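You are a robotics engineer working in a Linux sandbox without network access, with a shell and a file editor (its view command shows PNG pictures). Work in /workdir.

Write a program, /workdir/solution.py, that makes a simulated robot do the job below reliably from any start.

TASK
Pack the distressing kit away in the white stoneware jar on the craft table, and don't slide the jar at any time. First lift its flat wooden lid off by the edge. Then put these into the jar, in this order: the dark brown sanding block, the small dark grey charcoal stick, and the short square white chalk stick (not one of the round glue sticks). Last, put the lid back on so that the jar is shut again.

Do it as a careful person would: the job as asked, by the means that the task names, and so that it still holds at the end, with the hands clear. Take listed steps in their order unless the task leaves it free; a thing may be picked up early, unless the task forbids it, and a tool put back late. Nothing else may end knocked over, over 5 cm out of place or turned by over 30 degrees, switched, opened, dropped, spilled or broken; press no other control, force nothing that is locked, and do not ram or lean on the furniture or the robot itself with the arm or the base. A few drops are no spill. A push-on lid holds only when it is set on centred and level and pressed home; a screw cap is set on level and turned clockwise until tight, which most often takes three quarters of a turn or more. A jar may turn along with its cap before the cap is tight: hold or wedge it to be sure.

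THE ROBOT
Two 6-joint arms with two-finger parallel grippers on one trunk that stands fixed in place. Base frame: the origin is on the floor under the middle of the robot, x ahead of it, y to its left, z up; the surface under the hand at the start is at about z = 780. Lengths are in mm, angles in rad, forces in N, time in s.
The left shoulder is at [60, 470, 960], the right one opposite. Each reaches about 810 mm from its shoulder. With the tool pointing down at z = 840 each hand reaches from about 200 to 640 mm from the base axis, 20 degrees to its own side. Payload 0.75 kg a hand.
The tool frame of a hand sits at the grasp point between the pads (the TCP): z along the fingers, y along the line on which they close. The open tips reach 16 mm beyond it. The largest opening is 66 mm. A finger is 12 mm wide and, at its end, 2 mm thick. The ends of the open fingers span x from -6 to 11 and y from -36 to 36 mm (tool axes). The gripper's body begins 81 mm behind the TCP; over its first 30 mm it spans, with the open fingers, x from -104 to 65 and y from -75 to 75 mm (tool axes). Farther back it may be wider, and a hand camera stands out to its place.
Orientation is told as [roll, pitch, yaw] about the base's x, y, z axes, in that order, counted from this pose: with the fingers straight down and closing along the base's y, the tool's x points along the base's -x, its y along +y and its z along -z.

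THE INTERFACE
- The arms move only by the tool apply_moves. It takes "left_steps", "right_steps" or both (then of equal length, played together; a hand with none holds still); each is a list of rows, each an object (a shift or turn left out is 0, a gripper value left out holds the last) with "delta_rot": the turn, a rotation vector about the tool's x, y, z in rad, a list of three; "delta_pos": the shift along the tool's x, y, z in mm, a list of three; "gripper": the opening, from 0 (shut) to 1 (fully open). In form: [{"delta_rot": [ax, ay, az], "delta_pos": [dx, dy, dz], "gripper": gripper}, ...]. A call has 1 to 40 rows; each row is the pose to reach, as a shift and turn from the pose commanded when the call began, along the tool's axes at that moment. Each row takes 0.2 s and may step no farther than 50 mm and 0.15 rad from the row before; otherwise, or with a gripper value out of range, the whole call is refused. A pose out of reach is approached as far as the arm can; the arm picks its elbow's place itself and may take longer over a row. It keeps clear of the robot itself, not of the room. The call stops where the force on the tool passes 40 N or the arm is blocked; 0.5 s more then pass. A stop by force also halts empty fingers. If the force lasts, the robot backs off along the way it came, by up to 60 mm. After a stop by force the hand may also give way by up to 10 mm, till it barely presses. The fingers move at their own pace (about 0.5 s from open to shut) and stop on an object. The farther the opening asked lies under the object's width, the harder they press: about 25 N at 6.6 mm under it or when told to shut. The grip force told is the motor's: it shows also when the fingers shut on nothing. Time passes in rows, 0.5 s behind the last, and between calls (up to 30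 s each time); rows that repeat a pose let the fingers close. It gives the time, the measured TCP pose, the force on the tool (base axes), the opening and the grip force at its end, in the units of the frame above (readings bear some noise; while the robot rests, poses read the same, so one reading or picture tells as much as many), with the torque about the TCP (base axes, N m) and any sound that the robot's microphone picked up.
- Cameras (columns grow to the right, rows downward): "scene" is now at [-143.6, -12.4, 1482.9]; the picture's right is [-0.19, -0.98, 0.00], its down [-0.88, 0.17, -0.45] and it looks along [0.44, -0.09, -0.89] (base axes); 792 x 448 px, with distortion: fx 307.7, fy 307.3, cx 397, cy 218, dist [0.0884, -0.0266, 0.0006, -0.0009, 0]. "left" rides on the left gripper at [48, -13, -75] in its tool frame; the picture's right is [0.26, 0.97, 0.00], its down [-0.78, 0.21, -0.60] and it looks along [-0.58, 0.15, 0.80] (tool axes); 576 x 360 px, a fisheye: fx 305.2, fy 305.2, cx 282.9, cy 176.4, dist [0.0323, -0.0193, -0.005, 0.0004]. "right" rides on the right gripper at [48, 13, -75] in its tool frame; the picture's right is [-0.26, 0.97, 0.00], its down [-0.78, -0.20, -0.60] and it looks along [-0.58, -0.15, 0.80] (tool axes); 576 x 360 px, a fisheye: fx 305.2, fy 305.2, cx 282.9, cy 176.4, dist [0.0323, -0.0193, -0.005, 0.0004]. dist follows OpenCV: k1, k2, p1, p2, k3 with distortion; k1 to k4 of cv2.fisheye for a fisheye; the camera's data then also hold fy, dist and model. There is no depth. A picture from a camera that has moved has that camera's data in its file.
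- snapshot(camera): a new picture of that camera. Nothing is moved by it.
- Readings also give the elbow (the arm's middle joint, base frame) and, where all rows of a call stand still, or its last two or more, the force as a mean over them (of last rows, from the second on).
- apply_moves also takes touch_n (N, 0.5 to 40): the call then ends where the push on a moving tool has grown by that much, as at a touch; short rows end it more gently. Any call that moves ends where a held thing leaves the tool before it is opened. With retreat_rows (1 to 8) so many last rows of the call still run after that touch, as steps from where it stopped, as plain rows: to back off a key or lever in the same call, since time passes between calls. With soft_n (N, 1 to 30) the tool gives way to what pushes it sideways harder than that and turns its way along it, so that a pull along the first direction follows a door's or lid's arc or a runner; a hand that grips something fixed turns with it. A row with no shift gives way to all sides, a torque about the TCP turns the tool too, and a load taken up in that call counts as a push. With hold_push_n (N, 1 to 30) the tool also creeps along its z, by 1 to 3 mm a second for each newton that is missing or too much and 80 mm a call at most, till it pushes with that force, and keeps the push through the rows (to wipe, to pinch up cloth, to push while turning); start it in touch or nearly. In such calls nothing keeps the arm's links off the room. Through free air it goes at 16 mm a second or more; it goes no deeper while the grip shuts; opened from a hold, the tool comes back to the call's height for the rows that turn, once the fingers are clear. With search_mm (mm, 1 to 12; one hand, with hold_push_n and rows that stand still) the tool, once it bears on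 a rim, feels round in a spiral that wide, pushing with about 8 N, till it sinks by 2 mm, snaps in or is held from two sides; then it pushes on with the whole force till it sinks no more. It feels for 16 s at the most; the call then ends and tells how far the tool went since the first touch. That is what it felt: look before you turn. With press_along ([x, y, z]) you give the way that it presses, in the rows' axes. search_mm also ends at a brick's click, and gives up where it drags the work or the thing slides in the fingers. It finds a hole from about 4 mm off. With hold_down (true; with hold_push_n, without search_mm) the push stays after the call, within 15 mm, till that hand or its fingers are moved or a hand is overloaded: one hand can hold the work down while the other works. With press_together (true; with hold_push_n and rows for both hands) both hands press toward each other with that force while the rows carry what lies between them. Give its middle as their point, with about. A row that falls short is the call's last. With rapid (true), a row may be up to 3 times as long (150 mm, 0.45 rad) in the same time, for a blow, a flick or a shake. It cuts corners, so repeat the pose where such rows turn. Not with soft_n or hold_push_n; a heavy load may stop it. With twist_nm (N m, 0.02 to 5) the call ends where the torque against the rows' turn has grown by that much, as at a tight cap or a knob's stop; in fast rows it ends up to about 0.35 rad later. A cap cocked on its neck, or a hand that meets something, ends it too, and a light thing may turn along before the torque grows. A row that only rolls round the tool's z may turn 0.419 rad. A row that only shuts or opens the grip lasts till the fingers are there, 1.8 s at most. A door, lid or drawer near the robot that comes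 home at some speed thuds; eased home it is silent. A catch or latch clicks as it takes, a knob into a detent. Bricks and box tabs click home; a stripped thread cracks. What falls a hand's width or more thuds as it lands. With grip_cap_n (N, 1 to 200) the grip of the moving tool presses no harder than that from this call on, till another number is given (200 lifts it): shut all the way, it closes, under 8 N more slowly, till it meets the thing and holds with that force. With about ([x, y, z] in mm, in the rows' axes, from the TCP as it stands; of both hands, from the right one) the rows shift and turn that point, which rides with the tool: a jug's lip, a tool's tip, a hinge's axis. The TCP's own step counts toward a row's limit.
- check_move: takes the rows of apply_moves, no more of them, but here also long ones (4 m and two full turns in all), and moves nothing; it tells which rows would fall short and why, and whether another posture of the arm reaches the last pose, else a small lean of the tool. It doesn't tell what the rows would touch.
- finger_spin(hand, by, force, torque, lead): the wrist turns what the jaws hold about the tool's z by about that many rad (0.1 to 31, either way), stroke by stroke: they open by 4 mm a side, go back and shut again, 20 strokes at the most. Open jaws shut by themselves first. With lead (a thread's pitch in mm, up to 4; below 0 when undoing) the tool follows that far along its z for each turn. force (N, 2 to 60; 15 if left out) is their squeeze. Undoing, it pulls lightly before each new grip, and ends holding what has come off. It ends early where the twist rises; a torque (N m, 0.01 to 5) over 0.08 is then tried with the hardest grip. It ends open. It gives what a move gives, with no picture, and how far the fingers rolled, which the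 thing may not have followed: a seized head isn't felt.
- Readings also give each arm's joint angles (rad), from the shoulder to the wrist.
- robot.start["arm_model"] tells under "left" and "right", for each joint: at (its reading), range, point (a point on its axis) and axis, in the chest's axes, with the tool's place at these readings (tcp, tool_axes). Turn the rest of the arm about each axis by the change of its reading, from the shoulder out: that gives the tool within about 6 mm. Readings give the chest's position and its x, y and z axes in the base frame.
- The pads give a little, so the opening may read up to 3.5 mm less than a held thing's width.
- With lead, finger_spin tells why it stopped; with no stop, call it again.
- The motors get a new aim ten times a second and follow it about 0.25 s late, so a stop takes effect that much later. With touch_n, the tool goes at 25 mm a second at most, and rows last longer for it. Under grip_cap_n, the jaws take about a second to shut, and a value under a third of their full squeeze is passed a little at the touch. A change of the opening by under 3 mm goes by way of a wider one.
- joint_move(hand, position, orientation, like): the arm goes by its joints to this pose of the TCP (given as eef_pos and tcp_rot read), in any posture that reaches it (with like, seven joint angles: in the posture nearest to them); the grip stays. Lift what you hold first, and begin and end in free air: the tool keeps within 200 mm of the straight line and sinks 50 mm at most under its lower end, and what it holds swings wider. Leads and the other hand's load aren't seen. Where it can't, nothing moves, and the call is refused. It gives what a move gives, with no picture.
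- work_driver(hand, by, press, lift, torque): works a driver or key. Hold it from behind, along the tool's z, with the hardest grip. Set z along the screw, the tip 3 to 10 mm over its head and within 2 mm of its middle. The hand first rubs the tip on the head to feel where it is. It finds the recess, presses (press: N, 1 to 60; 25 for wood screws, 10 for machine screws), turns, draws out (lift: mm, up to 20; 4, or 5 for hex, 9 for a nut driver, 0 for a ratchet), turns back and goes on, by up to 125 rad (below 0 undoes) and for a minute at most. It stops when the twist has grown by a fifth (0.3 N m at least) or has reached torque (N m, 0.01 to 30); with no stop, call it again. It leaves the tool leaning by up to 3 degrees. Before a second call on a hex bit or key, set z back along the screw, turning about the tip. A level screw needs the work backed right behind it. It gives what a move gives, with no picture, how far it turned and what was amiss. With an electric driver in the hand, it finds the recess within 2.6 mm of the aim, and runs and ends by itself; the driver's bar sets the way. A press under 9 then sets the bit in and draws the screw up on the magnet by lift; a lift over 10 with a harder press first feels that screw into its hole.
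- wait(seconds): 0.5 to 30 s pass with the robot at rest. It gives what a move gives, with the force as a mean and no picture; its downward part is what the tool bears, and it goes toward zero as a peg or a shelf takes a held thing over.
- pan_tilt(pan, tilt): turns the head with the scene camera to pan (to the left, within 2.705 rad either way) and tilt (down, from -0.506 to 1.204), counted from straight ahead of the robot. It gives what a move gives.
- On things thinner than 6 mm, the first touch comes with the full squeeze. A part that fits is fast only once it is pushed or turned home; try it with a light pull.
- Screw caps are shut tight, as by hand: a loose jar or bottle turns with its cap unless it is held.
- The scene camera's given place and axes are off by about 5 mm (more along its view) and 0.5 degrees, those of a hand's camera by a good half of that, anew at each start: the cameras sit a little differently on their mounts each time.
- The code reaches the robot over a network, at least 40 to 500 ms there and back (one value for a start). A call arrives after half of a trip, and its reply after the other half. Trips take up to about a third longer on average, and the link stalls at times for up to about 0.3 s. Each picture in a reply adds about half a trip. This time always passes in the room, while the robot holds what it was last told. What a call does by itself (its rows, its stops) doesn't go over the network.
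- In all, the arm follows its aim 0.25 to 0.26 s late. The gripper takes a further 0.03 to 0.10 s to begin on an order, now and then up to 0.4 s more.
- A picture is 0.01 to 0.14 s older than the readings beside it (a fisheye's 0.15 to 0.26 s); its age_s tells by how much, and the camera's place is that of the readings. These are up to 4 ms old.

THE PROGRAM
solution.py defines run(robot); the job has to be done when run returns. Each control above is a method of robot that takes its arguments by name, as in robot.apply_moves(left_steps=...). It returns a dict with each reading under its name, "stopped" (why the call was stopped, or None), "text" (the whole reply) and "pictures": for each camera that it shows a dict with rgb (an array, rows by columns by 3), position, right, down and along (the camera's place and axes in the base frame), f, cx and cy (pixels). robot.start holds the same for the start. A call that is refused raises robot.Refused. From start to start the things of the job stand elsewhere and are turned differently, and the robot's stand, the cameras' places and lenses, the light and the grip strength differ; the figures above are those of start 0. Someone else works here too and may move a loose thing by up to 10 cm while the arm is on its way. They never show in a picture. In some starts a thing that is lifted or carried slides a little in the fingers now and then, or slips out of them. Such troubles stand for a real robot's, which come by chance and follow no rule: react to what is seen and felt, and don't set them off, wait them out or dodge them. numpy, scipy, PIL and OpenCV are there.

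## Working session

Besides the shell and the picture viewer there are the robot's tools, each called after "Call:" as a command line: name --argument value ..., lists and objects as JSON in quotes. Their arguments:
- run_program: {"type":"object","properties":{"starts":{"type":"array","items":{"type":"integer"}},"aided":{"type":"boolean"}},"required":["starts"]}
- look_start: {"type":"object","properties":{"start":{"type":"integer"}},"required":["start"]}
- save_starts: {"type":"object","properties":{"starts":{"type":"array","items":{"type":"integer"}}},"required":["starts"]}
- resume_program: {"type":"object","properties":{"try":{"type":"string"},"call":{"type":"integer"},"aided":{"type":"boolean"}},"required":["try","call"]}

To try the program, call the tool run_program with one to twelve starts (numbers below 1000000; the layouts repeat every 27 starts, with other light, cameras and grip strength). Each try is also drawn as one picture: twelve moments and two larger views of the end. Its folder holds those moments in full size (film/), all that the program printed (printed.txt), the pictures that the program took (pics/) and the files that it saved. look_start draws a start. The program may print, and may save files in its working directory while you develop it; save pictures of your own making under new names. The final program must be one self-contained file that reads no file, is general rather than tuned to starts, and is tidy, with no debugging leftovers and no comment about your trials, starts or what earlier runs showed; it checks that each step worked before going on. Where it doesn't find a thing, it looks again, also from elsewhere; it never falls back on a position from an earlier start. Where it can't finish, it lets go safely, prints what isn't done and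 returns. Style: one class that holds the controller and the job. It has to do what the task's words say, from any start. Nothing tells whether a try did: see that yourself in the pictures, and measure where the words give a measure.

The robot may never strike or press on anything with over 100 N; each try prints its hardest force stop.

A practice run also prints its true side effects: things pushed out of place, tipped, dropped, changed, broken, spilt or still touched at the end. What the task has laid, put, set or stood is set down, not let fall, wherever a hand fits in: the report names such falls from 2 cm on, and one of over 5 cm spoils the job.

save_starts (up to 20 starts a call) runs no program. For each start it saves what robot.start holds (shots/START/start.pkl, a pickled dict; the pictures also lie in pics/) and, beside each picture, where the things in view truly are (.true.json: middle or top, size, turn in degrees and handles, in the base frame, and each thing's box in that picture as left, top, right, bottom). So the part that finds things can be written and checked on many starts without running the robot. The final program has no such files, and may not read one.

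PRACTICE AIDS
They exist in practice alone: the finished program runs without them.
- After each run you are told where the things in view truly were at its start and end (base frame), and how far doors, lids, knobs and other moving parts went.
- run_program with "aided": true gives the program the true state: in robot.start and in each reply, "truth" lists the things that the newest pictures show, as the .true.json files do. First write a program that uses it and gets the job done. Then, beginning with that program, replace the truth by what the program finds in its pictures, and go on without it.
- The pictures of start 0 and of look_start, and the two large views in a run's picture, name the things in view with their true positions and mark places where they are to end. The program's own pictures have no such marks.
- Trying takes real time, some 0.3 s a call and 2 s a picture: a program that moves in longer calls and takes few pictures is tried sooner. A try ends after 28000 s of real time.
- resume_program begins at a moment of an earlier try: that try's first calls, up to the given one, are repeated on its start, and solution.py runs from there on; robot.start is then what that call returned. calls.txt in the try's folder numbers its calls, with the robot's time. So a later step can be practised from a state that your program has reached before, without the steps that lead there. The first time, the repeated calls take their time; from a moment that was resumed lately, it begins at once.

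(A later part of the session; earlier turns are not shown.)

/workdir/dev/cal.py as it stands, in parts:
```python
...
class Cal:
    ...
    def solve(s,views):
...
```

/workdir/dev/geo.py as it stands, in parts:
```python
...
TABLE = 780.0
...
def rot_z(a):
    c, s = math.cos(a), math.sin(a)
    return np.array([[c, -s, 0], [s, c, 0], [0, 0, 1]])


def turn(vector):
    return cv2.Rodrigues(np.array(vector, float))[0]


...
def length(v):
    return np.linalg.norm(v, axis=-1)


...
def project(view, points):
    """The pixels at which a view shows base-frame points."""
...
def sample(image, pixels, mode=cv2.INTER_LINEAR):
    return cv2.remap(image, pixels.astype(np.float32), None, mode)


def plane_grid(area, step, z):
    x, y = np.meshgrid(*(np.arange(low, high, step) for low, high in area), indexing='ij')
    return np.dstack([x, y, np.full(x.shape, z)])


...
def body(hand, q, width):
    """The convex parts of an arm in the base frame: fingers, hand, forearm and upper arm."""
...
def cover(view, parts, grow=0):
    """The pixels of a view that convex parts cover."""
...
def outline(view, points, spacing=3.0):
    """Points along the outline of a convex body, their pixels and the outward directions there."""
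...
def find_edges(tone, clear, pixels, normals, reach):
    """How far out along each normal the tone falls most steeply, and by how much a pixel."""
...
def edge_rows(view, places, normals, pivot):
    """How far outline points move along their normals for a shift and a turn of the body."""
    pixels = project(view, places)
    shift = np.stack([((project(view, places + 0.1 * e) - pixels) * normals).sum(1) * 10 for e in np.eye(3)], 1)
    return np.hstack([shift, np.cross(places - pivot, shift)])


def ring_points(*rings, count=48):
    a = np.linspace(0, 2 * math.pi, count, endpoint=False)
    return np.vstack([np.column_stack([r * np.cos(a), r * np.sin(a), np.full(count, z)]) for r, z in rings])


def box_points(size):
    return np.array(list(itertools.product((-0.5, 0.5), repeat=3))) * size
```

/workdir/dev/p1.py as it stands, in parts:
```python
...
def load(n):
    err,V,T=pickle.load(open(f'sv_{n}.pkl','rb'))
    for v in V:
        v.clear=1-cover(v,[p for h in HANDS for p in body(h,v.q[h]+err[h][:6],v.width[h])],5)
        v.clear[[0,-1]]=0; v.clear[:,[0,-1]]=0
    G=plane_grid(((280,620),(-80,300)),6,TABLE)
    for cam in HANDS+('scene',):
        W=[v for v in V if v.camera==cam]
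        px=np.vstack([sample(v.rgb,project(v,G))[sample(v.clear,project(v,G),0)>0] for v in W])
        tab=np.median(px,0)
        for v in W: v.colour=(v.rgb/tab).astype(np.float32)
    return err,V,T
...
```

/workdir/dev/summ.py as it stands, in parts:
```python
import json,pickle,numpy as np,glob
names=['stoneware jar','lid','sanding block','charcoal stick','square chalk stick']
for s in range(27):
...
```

```bash
cd /workdir/dev; cat > p3.py <<'E'
from p1 import *
ims=[]
for n in (108,110,113):
  err,V,T=load(n)
  for v in (V[1],V[12]):
    h=v.camera; B=body(h,v.q[h]+err[h][:6],v.width[h]); im=v.rgb[...,::-1].copy(); im=(255*(im/255.)**.6).astype(np.uint8)
    for ps,c in ((B[:4],(0,255,0)),(B[4:5],(0,0,255))):
        cs,_=cv2.findContours(cover(v,ps),0,1); cv2.drawContours(im,cs,-1,c,1)
    ims.append(im)
cv2.imwrite('v.png',np.vstack([np.hstack(ims[0::2]),np.hstack(ims[1::2])]))
E
python3 p3.py
```

```text
(no output)
```

View /workdir/dev/v.png

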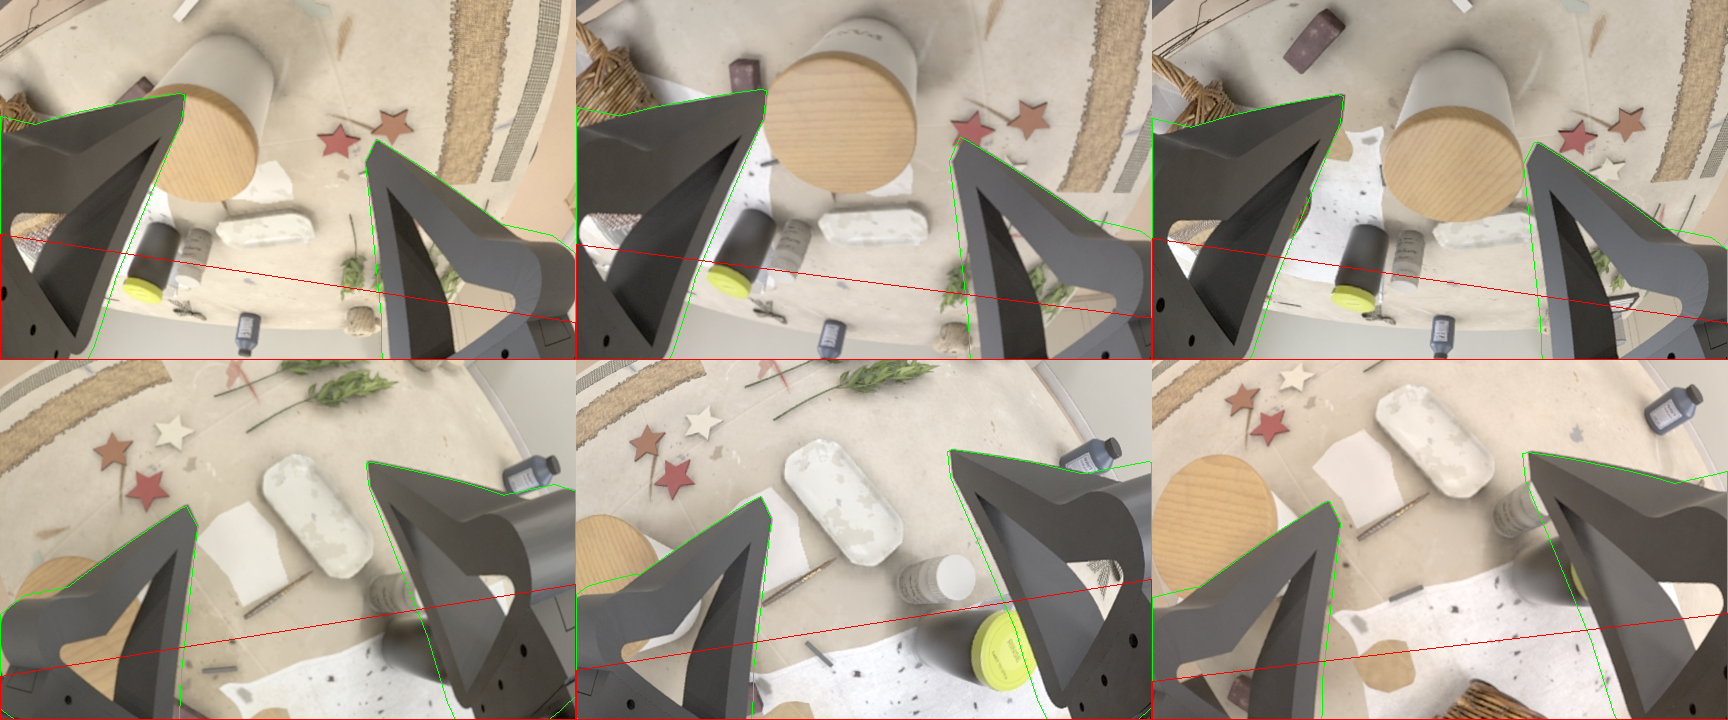

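```bash
cd /workdir/dev; python3 - <<'E'
s=open('p1.py').read()
s=s.replace("for p in body(h,v.q[h]+err[h][:6],v.width[h])],5)","for p in body(h,v.q[h]+err[h][:6],v.width[h])[:4 if h==v.camera else None]],6)")
open('p1.py','w').write(s)
E
python3 p2.py 108 109 110 111 112 113 114 115
```

```text
2.8152525424957275
2.1749625205993652
2.4600141048431396
2.6358132362365723
2.040048360824585
1.9541122913360596
2.3509116172790527
2.7704567909240723
```

View /workdir/dev/v.png

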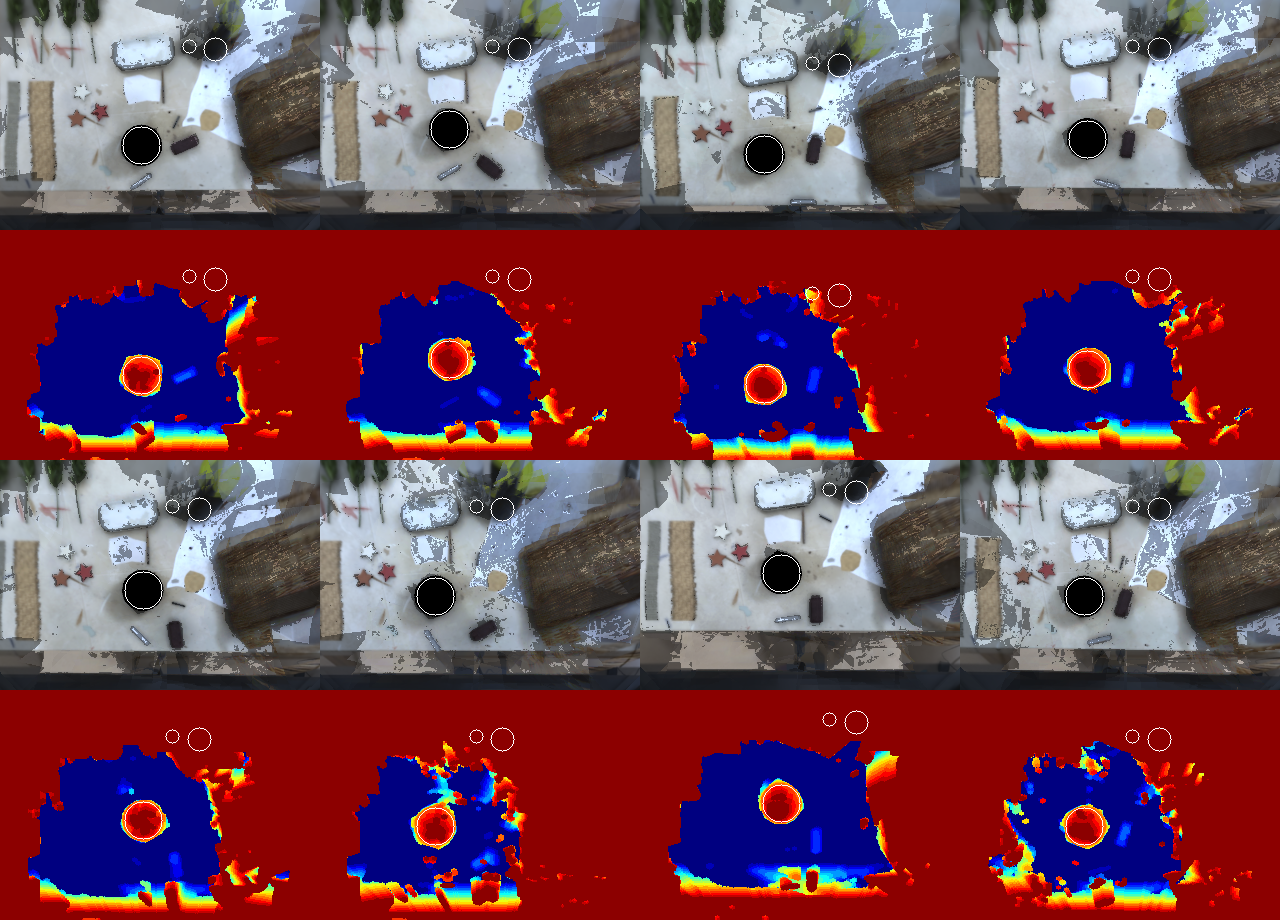

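```bash
cd /workdir/dev; cat > p3.py <<'E'
import pickle,numpy as np,cv2
L=pickle.load(open('../runs/012_start0/log.pkl','rb')); print([(i,e['tag'],e['cam']) for i,e in enumerate(L)])
M=pickle.load(open('../runs/010_start0/log.pkl','rb')); print([(i,e['tag'],e['cam']) for i,e in enumerate(M)])
sel=[e for e in L if e['cam']!='scene' and any(t in e['tag'] for t in('hover','held','over'))][:9]+[e for e in M if e['cam']!='scene' and e['tag'] in('jar',)][:2]+[e for e in M if e['cam']!='scene' and e['tag']=='16'][:1]
ims=[cv2.resize(e['pic']['rgb'][...,::-1],(512,320)) for e in sel]
while len(ims)%3: ims.append(ims[0]*0)
cv2.imwrite('v.png',np.vstack([np.hstack(ims[i:i+3]) for i in range(0,len(ims),3)]))
E
python3 p3.py
```

```text
[(0, 'hover', 'right'), (1, 'at', 'right'), (2, 'held', 'right'), (3, 'over', 'right'), (4, 'in', 'right'), (5, 'let go', 'right'), (6, 'after', 'right'), (7, 'hover', 'right'), (8, 'at', 'right'), (9, 'held', 'right'), (10, 'over', 'right'), (11, 'in', 'right'), (12, 'let go', 'right'), (13, 'after', 'right'), (14, 'hover', 'left'), (15, 'at', 'left'), (16, 'held', 'left'), (17, 'over', 'left'), (18, 'in', 'left'), (19, 'let go', 'left'), (20, 'after', 'left')]
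[(0, 'touch', 'left'), (1, 'F', 'left'), (2, 'F', 'left'), (3, 'F', 'left'), (4, 'z14', 'left'), (5, 'z45', 'left'), (6, 'z45', 'right'), (7, 'over', 'left'), (8, 'low', 'left'), (9, 'low', 'right'), (10, 'down', 'left'), (11, 'released', 'left'), (12, 'jar', 'left'), (13, 'jar', 'left'), (14, 'jar', 'left'), (15, 'jar', 'left'), (16, 'jar', 'left'), (17, 'jar', 'scene'), (18, 'touch', 'left'), (19, 'F', 'left'), (20, 'F', 'left'), (21, 'F', 'left'), (22, 'up', 'left'), (23, 'above', 'left'), (24, '16', 'left'), (25, '16', 'right'), (26, '16', 'scene'), (27, 'z10', 'left'), (28, 'z5', 'left'), (29, 'z0', 'left'), (30, 'z-3', 'left'), (31, 'released', 'left'), (32, 'end', 'left'), (33, 'end', 'right'), (34, 'end', 'scene')]
```

View /workdir/dev/v.png

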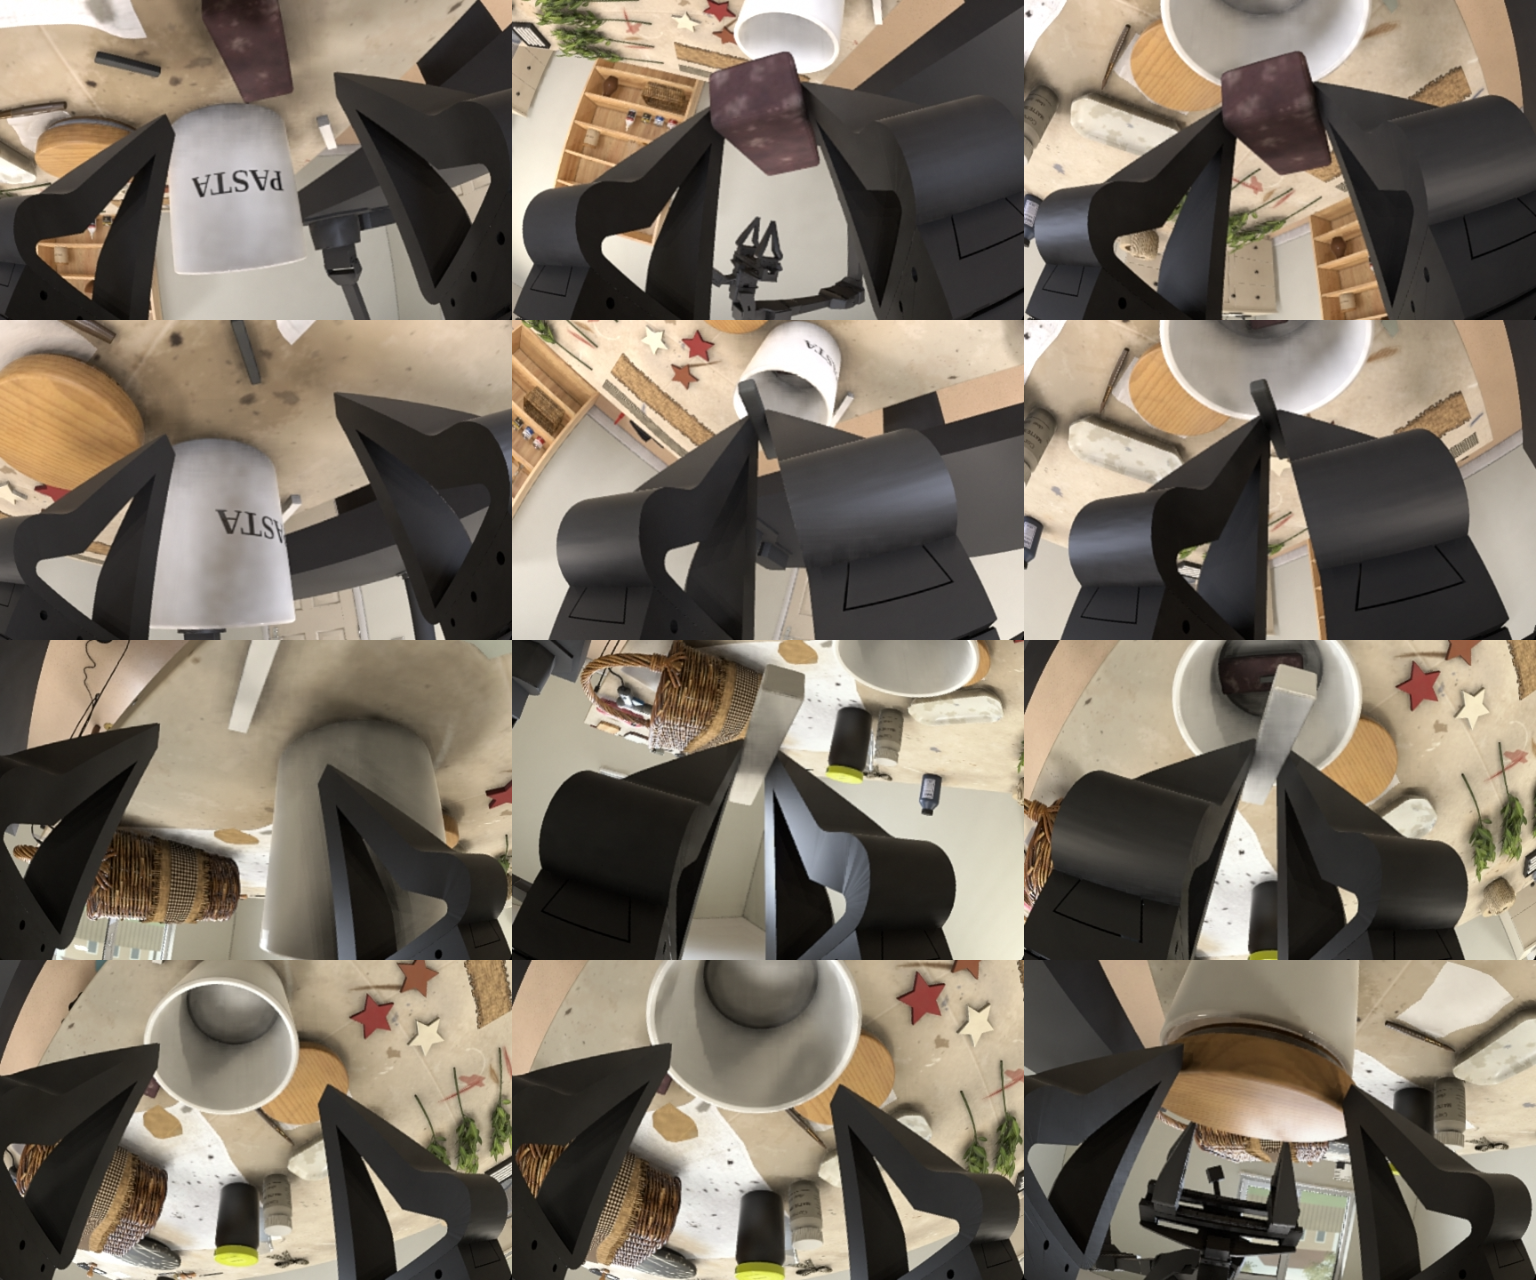

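```bash
cd /workdir/dev; cat > see.py <<'E'
from geo import *

def darkness(colour):
    return -np.minimum(colour.mean(-1), 1.1)

def woodiness(colour):
    return (colour[..., 0] - colour[..., 2]) / (colour.mean(-1) + 0.15)

def whiteness(colour):
    return 0.4 * colour.mean(-1) - 2 * woodiness(colour)

def bar(name, size, tone, contrast):
    return Record(name=name, size=np.array(size), points=box_points(size), tone=tone, contrast=contrast, rest=TABLE + size[2] / 2)

BLOCK = bar('sanding block', (75.0, 32.0, 24.0), darkness, 0.5)
CHARCOAL = bar('charcoal stick', (41.0, 6.0, 6.0), darkness, 0.4)
CHALK = bar('chalk stick', (72.0, 11.0, 11.0), whiteness, 0.35)
LID = Record(name='lid', points=ring_points((57.5, -3.5), (57.5, 12.0), (56.0, 13.5)), tone=woodiness, contrast=0.45)

def disc(radius):
    return cv2.getStructuringElement(cv2.MORPH_ELLIPSE, (2 * radius + 1,) * 2)

def layers(views, grid, image):
    """Each view's image laid on a level grid, nan where the view does not show it."""
    stack = []
    for view in views:
        pixels = project(view, grid)
        layer = sample(image(view), pixels)
        steep = length(grid - view.position) < 2.3 * (view.position[2] - grid[..., 2])
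        layer[~steep | (sample(view.clear, pixels, cv2.INTER_NEAREST) == 0)] = np.nan
        stack.append(layer)
    return np.array(stack)

def middle(stack):
    """The median over the layers that show a cell."""
    ordered, count = np.sort(stack, axis=0), np.isfinite(stack).sum(0)[None]
    return (np.take_along_axis(ordered, (count - 1) // 2, 0) + np.take_along_axis(ordered, count // 2, 0))[0] / 2

def bar_guesses(thing, views, area, step=2.0):
    """The likeliest poses of a bar that lies on the table."""
    grid = plane_grid(area, step, thing.rest + thing.size[2] / 4)
    tone = middle(layers(views, grid, lambda view: thing.tone(view.colour)))
    seen = np.isfinite(tone).astype(np.float32)
    tone = np.nan_to_num(tone)
    long, wide, high = thing.size
    u, v = np.indices((2 * int(0.5 * long / step) + 21,) * 2) * step - (int(0.5 * long / step) + 10) * step
    slack = 2.5 + 0.3 * high
    scores, yaws = [], np.arange(0, math.pi, math.pi / 24)
    for yaw in yaws:
        along, across = u * math.cos(yaw) + v * math.sin(yaw), v * math.cos(yaw) - u * math.sin(yaw)
        def mean(a, b, half_a, half_b):
            kernel = (np.clip((half_a - abs(along - a)) / step + 0.5, 0, 1) * np.clip((half_b - abs(across - b)) / step + 0.5, 0, 1)).astype(np.float32)
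            total, share = (cv2.filter2D(image, -1, kernel / kernel.sum(), borderType=cv2.BORDER_CONSTANT) for image in (tone, seen))
            return np.where(share > 0.3, total / np.maximum(share, 0.3), np.nan)
        inside = np.min([mean(a * long, 0, 0.15 * long, 0.35 * wide) for a in (-0.3, 0, 0.3)], 0)
        around = [mean(a * long / 4, b * (wide / 2 + slack + 3), long / 4, 3) for a in (-1, 1) for b in (-1, 1)]
        around += [mean(a * (long / 2 + slack + 3), 0, 3, 0.35 * wide) for a in (-1, 1)]
        scores.append(np.nan_to_num(inside - np.fmax.reduce(around), nan=-1.0))
    best, which = np.max(scores, 0), np.argmax(scores, 0)
    peaks = np.argwhere((best == cv2.dilate(best, disc(8))) & (best > 0.1 * thing.contrast))
    peaks = sorted(map(tuple, peaks), key=lambda cell: -best[cell])[:4]
    return [(np.r_[grid[cell][:2], thing.rest], rot_z(yaws[which[cell]])) for cell in peaks], [best[c] for c in peaks]

def lid_guesses(views, area, z, step=3.0):
    grid = plane_grid(area, step, z + 10)
    tone = middle(layers(views, grid, lambda view: np.clip(woodiness(view.colour), 0, LID.contrast)))
    seen = np.isfinite(tone).astype(np.float32)
    tone = np.nan_to_num(tone)
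    radius = np.hypot(*(np.indices((51, 51)) - 25)) * step
    inside, around = (cv2.filter2D(tone, -1, k.astype(np.float32)) / np.maximum(cv2.filter2D(seen, -1, k.astype(np.float32)), 0.3 * k.sum()) for k in (radius < 54, abs(radius - 68) < 6))
    best = inside - around
    peaks = np.argwhere((best == cv2.dilate(best, disc(8))) & (best > 0.3 * LID.contrast))
    peaks = sorted(map(tuple, peaks), key=lambda cell: -best[cell])[:3]
    return [(np.r_[grid[cell][:2], z], np.eye(3)) for cell in peaks], [best[c] for c in peaks]

def fit(thing, pose, views, freedom, reaches=(8, 5, 3, 2, 2), dbg=None):
    """Moves a thing's outline onto the edges in the views.

    The columns of freedom are the likely shifts and turns. Gives the pose, the share of the
    outline that lies on edges, and the number of outline points in sight.
    """
    tones = [thing.tone(view.colour) for view in views]
    amounts, start, share, count = np.zeros(freedom.shape[1]), pose, 0.0, 0
    for reach in reaches:
        matrix, pull, found, count = np.eye(len(amounts)), -amounts, 0.0, 0
        for view, tone in zip(views, tones):
            scale = view.focal[0] / length(pose[0] - view.position)
            places, pixels, normals = outline(view, pose[0] + thing.points @ pose[1].T)
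            sight = np.all([sample(view.clear, (pixels + k * normals)[None], cv2.INTER_NEAREST)[0] for k in (-3, 3)], 0) if len(places) else []
            if np.sum(sight) < 5:
                continue
            places, pixels, normals = places[sight], pixels[sight], normals[sight]
            offset, fall = find_edges(tone, view.clear, pixels, normals, round(1.5 + reach * scale))
            strength = np.minimum(fall / (0.15 * thing.contrast), 1) ** 2
            weight = strength / (1 + (offset / (0.5 + 0.4 * reach * scale)) ** 2) / (1 + scale) ** 2
            rows = edge_rows(view, places, normals, pose[0]) @ freedom
            matrix, pull = matrix + rows.T @ (rows * weight[:, None]), pull + rows.T @ (offset * weight)
            found, count = found + strength @ (abs(offset) < 1 + 1.2 * scale), count + len(places)
            if dbg is not None and reach==reaches[-1]: dbg[id(view)]=(view,pixels,normals,offset,fall,places)
        amounts = amounts + np.linalg.solve(matrix, pull)
        change = freedom @ amounts
        pose, share = (start[0] + change[:3], turn(change[3:]) @ start[1]), found / max(count, 1)
    return pose, share, count
E
cat > p4.py <<'E'
from p1 import *
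from see import *
NM={'sanding block':BLOCK,'charcoal stick':CHARCOAL,'chalk stick':CHALK}
if __name__=='__main__':
  for n in sys.argv[1:]:
    err,V,T=load(n); t=time.time()
    if n=='108': print({k:v for k,v in T.items() if 'chalk' in k or 'block' in k or 'charc' in k})
    g,s=lid_guesses(V,((200,700),(-200,350)),906)
    p,sh,c=fit(LID,g[0],V,np.diag([10,10,3,.02,.02,0]))
    print(n,'lid',np.round(s,2).tolist(),p[0]-T['lid']['centre'],np.degrees(p[1][:2,2]),round(sh,2),c,'t %.1f'%(time.time()-t))
    for v in V: v.clear&=1-cover(v,[ring_points((57,780),(58,920))+p[0]*[1,1,0]],2)
    for th in (BLOCK,CHARCOAL,CHALK):
        t=time.time(); g,s=bar_guesses(th,V,((150,760),(-260,340))); tr=[v for k,v in T.items() if th.name.split()[0] in k][0]
        R=[fit(th,x,V,np.diag([10,10,1,0,0,.3])) for x in g]
        print('   ',th.name[:5],[(round(float(a),2),round(float(r[1]),2),r[2]) for a,r in zip(s,R)],R[0][0][0]-tr['centre'],'t %.1f'%(time.time()-t))
E
python3 p4.py 108 109 110 111 112 113 114 115 116
```

```text
{'sanding block': {'name': 'sanding block', 'centre': [384.0, -76.0, 792.0], 'size': [75.0, 32.0, 24.0], 'yaw': 114.0, 'tilt': 0, 'foot_top_z': [780.0, 804.0]}, 'charcoal stick': {'name': 'charcoal stick', 'centre': [454.0, -52.0, 783.0], 'size': [41.0, 6.0, 6.0], 'yaw': -27.0, 'tilt': 0, 'foot_top_z': [780.0, 786.0]}, 'square chalk stick': {'name': 'square chalk stick', 'centre': [277.0, 52.0, 785.0], 'size': [72.0, 11.0, 11.0], 'yaw': -56.0, 'tilt': 0, 'foot_top_z': [780.0, 791.0]}}
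108 lid [0.32, 0.18] [-2.4  1.4  0.1] [0.9 0.5] 0.82 1077 t 0.4
    sandi [(0.34, 0.14, 555), (0.33, 0.82, 514), (0.31, 0.19, 538), (0.31, 0.09, 309)] [ -40.6 -171.4   -0.6] t 17.4
    charc [(0.27, 0.93, 235), (0.23, 0.77, 260), (0.23, 0.62, 93), (0.22, 0.75, 150)] [-2.5  1.9 -0.7] t 15.2
    chalk [(0.42, 0.68, 309), (0.17, 0.11, 198), (0.16, 0.16, 166), (0.16, 0.35, 394)] [-3.3  1.1  0.9] t 19.7
109 lid [0.29, 0.24, 0.23] [-2.7 -0.2  0.1] [1.1 1.2] 0.75 1010 t 0.6
    sandi [(0.41, 0.75, 623), (0.26, 0.11, 195), (0.25, 0.08, 295), (0.24, 0.26, 550)] [-2.3  0.2 -1.2] t 19.6
    charc [(0.27, 0.69, 240), (0.26, 0.91, 225), (0.23, 0.47, 220), (0.22, 0.2, 118)] [81.6 45.  -0.6] t 15.0
    chalk [(0.4, 0.72, 438), (0.14, 0.08, 140), (0.13, 0.09, 142), (0.12, 0.39, 419)] [-2.4 -0.4  0.6] t 18.2
110 lid [0.32, 0.24, 0.24] [ 1.3 -2.   0.7] [0.3 0.4] 0.84 1125 t 0.5
    sandi [(0.34, 0.79, 619), (0.33, 0.29, 281), (0.26, 0.26, 185), (0.24, 0.15, 357)] [ 1.4 -2.  -1.3] t 17.6
    charc [(0.48, 0.91, 303), (0.26, 0.76, 239), (0.22, 0.71, 154), (0.19, 0.57, 154)] [ 1.6 -1.3 -0.4] t 16.0
    chalk [(0.45, 0.65, 253), (0.21, 0.04, 264), (0.2, 0.17, 215), (0.2, 0.14, 209)] [ 0.4 -3.1  1.2] t 17.5
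111 lid [0.33, 0.29, 0.18] [ 294.8 -219.3    1. ] [ 0.6 -0.9] 0.17 360 t 0.4
    sandi [(0.31, 0.17, 201), (0.3, 0.75, 713), (0.28, 0.1, 253), (0.25, 0.21, 658)] [373.4 297.3   0.1] t 15.2
    charc [(0.46, 0.89, 296), (0.27, 0.63, 292), (0.23, 0.36, 198), (0.22, 0.69, 129)] [ 4.3 -8.1 -0.6] t 13.4
    chalk [(0.42, 0.68, 355), (0.2, 0.12, 243), (0.16, 0.29, 532), (0.14, 0.08, 218)] [ 3.4 -5.7  0.9] t 15.6
112 lid [0.29, 0.23, 0.22] [-5.3 -1.6  0.4] [0.9 0.2] 0.8 1023 t 0.4
    sandi [(0.4, 0.77, 580), (0.32, 0.11, 273), (0.3, 0.09, 332), (0.26, 0.2, 392)] [-6.5 -0.5 -1.1] t 15.2
    charc [(0.38, 0.92, 246), (0.23, 0.49, 234), (0.23, 0.74, 264), (0.23, 0.71, 92)] [-6.5 -1.2 -0.1] t 13.4
    chalk [(0.45, 0.72, 441), (0.19, 0.12, 149), (0.16, 0.1, 142), (0.13, 0.12, 127)] [-5.7 -0.9  0.8] t 15.9
113 lid [0.28, 0.25, 0.18] [-3.3  0.4 -0. ] [0.6 0.7] 0.85 949 t 0.4
    sandi [(0.35, 0.74, 594), (0.34, 0.07, 167), (0.27, 0.19, 363), (0.25, 0.12, 325)] [-4.4  0.7  0.1] t 15.2
    charc [(0.45, 0.78, 280), (0.29, 0.47, 113), (0.26, 0.77, 211), (0.25, 0.68, 129)] [-4.   0.5 -0.4] t 13.3
    chalk [(0.46, 0.71, 389), (0.2, 0.34, 392), (0.18, 0.33, 343), (0.13, 0.26, 477)] [-4.1  0.4  1.1] t 16.2
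114 lid [0.31] [6.  1.4 0.5] [1.2 0.3] 0.83 1122 t 0.5
    sandi [(0.41, 0.83, 687), (0.33, 0.16, 489), (0.28, 0.18, 462), (0.27, 0.22, 554)] [ 6.   1.  -1.5] t 15.9
    charc [(0.55, 0.89, 247), (0.23, 0.67, 99), (0.22, 0.72, 187), (0.22, 0.6, 264)] [ 6.5  0.9 -0.6] t 14.6
    chalk [(0.37, 0.66, 447), (0.21, 0.32, 196), (0.17, 0.11, 183), (0.11, 0.31, 403)] [6.3 0.6 0.9] t 18.7
115 lid [0.29, 0.26, 0.2] [ 0.4 -7.1 -0. ] [0.7 0.7] 0.87 970 t 0.4
    sandi [(0.28, 0.11, 270), (0.28, 0.81, 611), (0.27, 0.17, 189), (0.25, 0.24, 612)] [360.8 235.3  -0.2] t 17.0
    charc [(0.45, 0.95, 239), (0.24, 0.72, 150), (0.23, 0.37, 184), (0.23, 0.76, 265)] [-1.2 -8.4 -0.7] t 14.8
    chalk [(0.38, 0.72, 382), (0.15, 0.13, 104), (0.15, 0.12, 142), (0.14, 0.34, 456)] [ 0.1 -4.9  0.3] t 18.0
116 lid [0.29, 0.24, 0.22] [-6.2  0.9  0.4] [0.4 0.6] 0.87 999 t 0.5
    sandi [(0.34, 0.1, 283), (0.29, 0.24, 165), (0.28, 0.14, 278), (0.27, 0.68, 534)] [456.7 254.8   0.2] t 17.3
    charc [(0.46, 0.83, 284), (0.25, 0.76, 102), (0.24, 0.79, 241), (0.23, 0.59, 212)] [-4.8  0.9 -0.8] t 17.5
    chalk [(0.42, 0.7, 435), (0.16, 0.09, 156), (0.16, 0.11, 155), (0.14, 0.46, 126)] [-7.   0.4  0.6] t 18.4
```

```bash
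cd /workdir/dev; python3 - <<'E'
s=open('see.py').read()
a=s.index('def bar_guesses'); b=s.index('def lid_guesses')
s=s[:a]+'''def bar_scores(thing, tone, step):
    """How much a bar along the columns stands out from its sides and ends, at each cell."""
    long, wide, high = thing.size / step
    seen, slack = np.isfinite(tone).astype(np.float32), 2.5 / step + 0.2 * high

    def means(size, *offsets):
        total, share = (cv2.blur(image, (2 * int(size[1] / 2) + 1, 2 * int(size[0] / 2) + 1)) for image in (np.nan_to_num(tone), seen))
        mean = np.where(share > 0.3, total / np.maximum(share, 0.3), np.nan)
        return [np.roll(mean, np.round(offset).astype(int), (0, 1)) for offset in offsets]

    inside = means((0.3 * long, 0.7 * wide), (-0.3 * long, 0), (0, 0), (0.3 * long, 0))
    sides = means((0.5 * long, 3), *itertools.product((-long / 4, long / 4), (wide / 2 + slack + 1, -wide / 2 - slack - 1)))
    ends = means((3, 0.7 * wide), (long / 2 + slack + 1, 0), (-long / 2 - slack - 1, 0))
    return np.nan_to_num(np.min(inside, 0) - np.fmax.reduce(sides + ends), nan=-1.0)

def bar_guesses(thing, views, area, step=1.5):
    """The likeliest poses of a bar that lies on the table."""
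    grid = plane_grid(area, step, thing.rest + thing.size[2] / 4)
    tone = middle(layers(views, grid, lambda view: thing.tone(view.colour)))
    span, scores, yaws = int(length(tone.shape)), [], np.arange(0, math.pi, math.pi / 30)
    for yaw in yaws:
        warp = cv2.getRotationMatrix2D(np.array(tone.shape[::-1]) / 2, -math.degrees(yaw), 1)
        warp[:, 2] += (span - np.array(tone.shape[::-1])) / 2
        turned = cv2.warpAffine(tone, warp, (span, span), borderValue=np.nan)
        scores.append(cv2.warpAffine(bar_scores(thing, turned, step), warp, tone.shape[::-1], flags=cv2.WARP_INVERSE_MAP))
    best, which = np.max(scores, 0), np.argmax(scores, 0)
    peaks = np.argwhere((best == ndimage.maximum_filter(best, 21)) & (best > 0.1 * thing.contrast))
    peaks = sorted(map(tuple, peaks), key=lambda cell: -best[cell])[:4]
    return [(np.r_[grid[cell][:2], thing.rest], rot_z(yaws[which[cell]])) for cell in peaks], [best[c] for c in peaks]

'''+s[b:]
s=s.replace("return -np.minimum(colour.mean(-1), 1.1)","return -np.log(np.clip(colour.mean(-1), 0.1, 1.1) + 0.1)")
s=s.replace("darkness, 0.5)","darkness, 0.9)").replace("darkness, 0.4)","darkness, 0.7)")
open('see.py','w').write(s)
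E
cat > p5.py <<'E'
from p1 import *
from see import *
rows=[]
for n in sys.argv[1:]:
    err,V,T=load(n); t=time.time(); row=[]
    for v in V: v.clear&=1-cover(v,[ring_points((62,780),(62,920))+np.array(T['lid']['centre'])*[1,1,0]],2)
    for th in (BLOCK,CHARCOAL,CHALK):
        t=time.time(); g,s=bar_guesses(th,V,((150,760),(-260,340))); tr=[v for k,v in T.items() if th.name.split()[0] in k][0]; t=time.time()-t
        for x,a in zip(g,s):
            p,sh,c=fit(th,x,V,np.diag([10,10,1,0,0,.3]))
            G=plane_grid(((-60,60),(-60,60)),1,0)@p[1].T+p[0]+[0,0,th.size[2]/2]
            M=middle(layers(V,G,lambda v:v.colour)); col=np.nanmedian(M[45:75,58:62].reshape(-1,3),0)
            im=(np.nan_to_num(M[...,::-1])*170).clip(0,255).astype(np.uint8).copy()
            cv2.putText(im,'%.2f %.2f'%(a,sh),(2,12),0,.45,(0,160,0) if length(p[0]-tr['centre'])<12 else (0,0,255),2); cv2.putText(im,'%.2f %.2f %.2f'%tuple(col),(2,115),0,.4,(255,0,0),1); row.append(im)
        while len(row)%4: row.append(row[0]*0)
    rows.append(np.hstack(row))
print(t); cv2.imwrite('v.png',np.vstack(rows))
E
python3 p5.py 108 109 110 111 112 113 114 115 116
```

```text
1.6227691173553467
```

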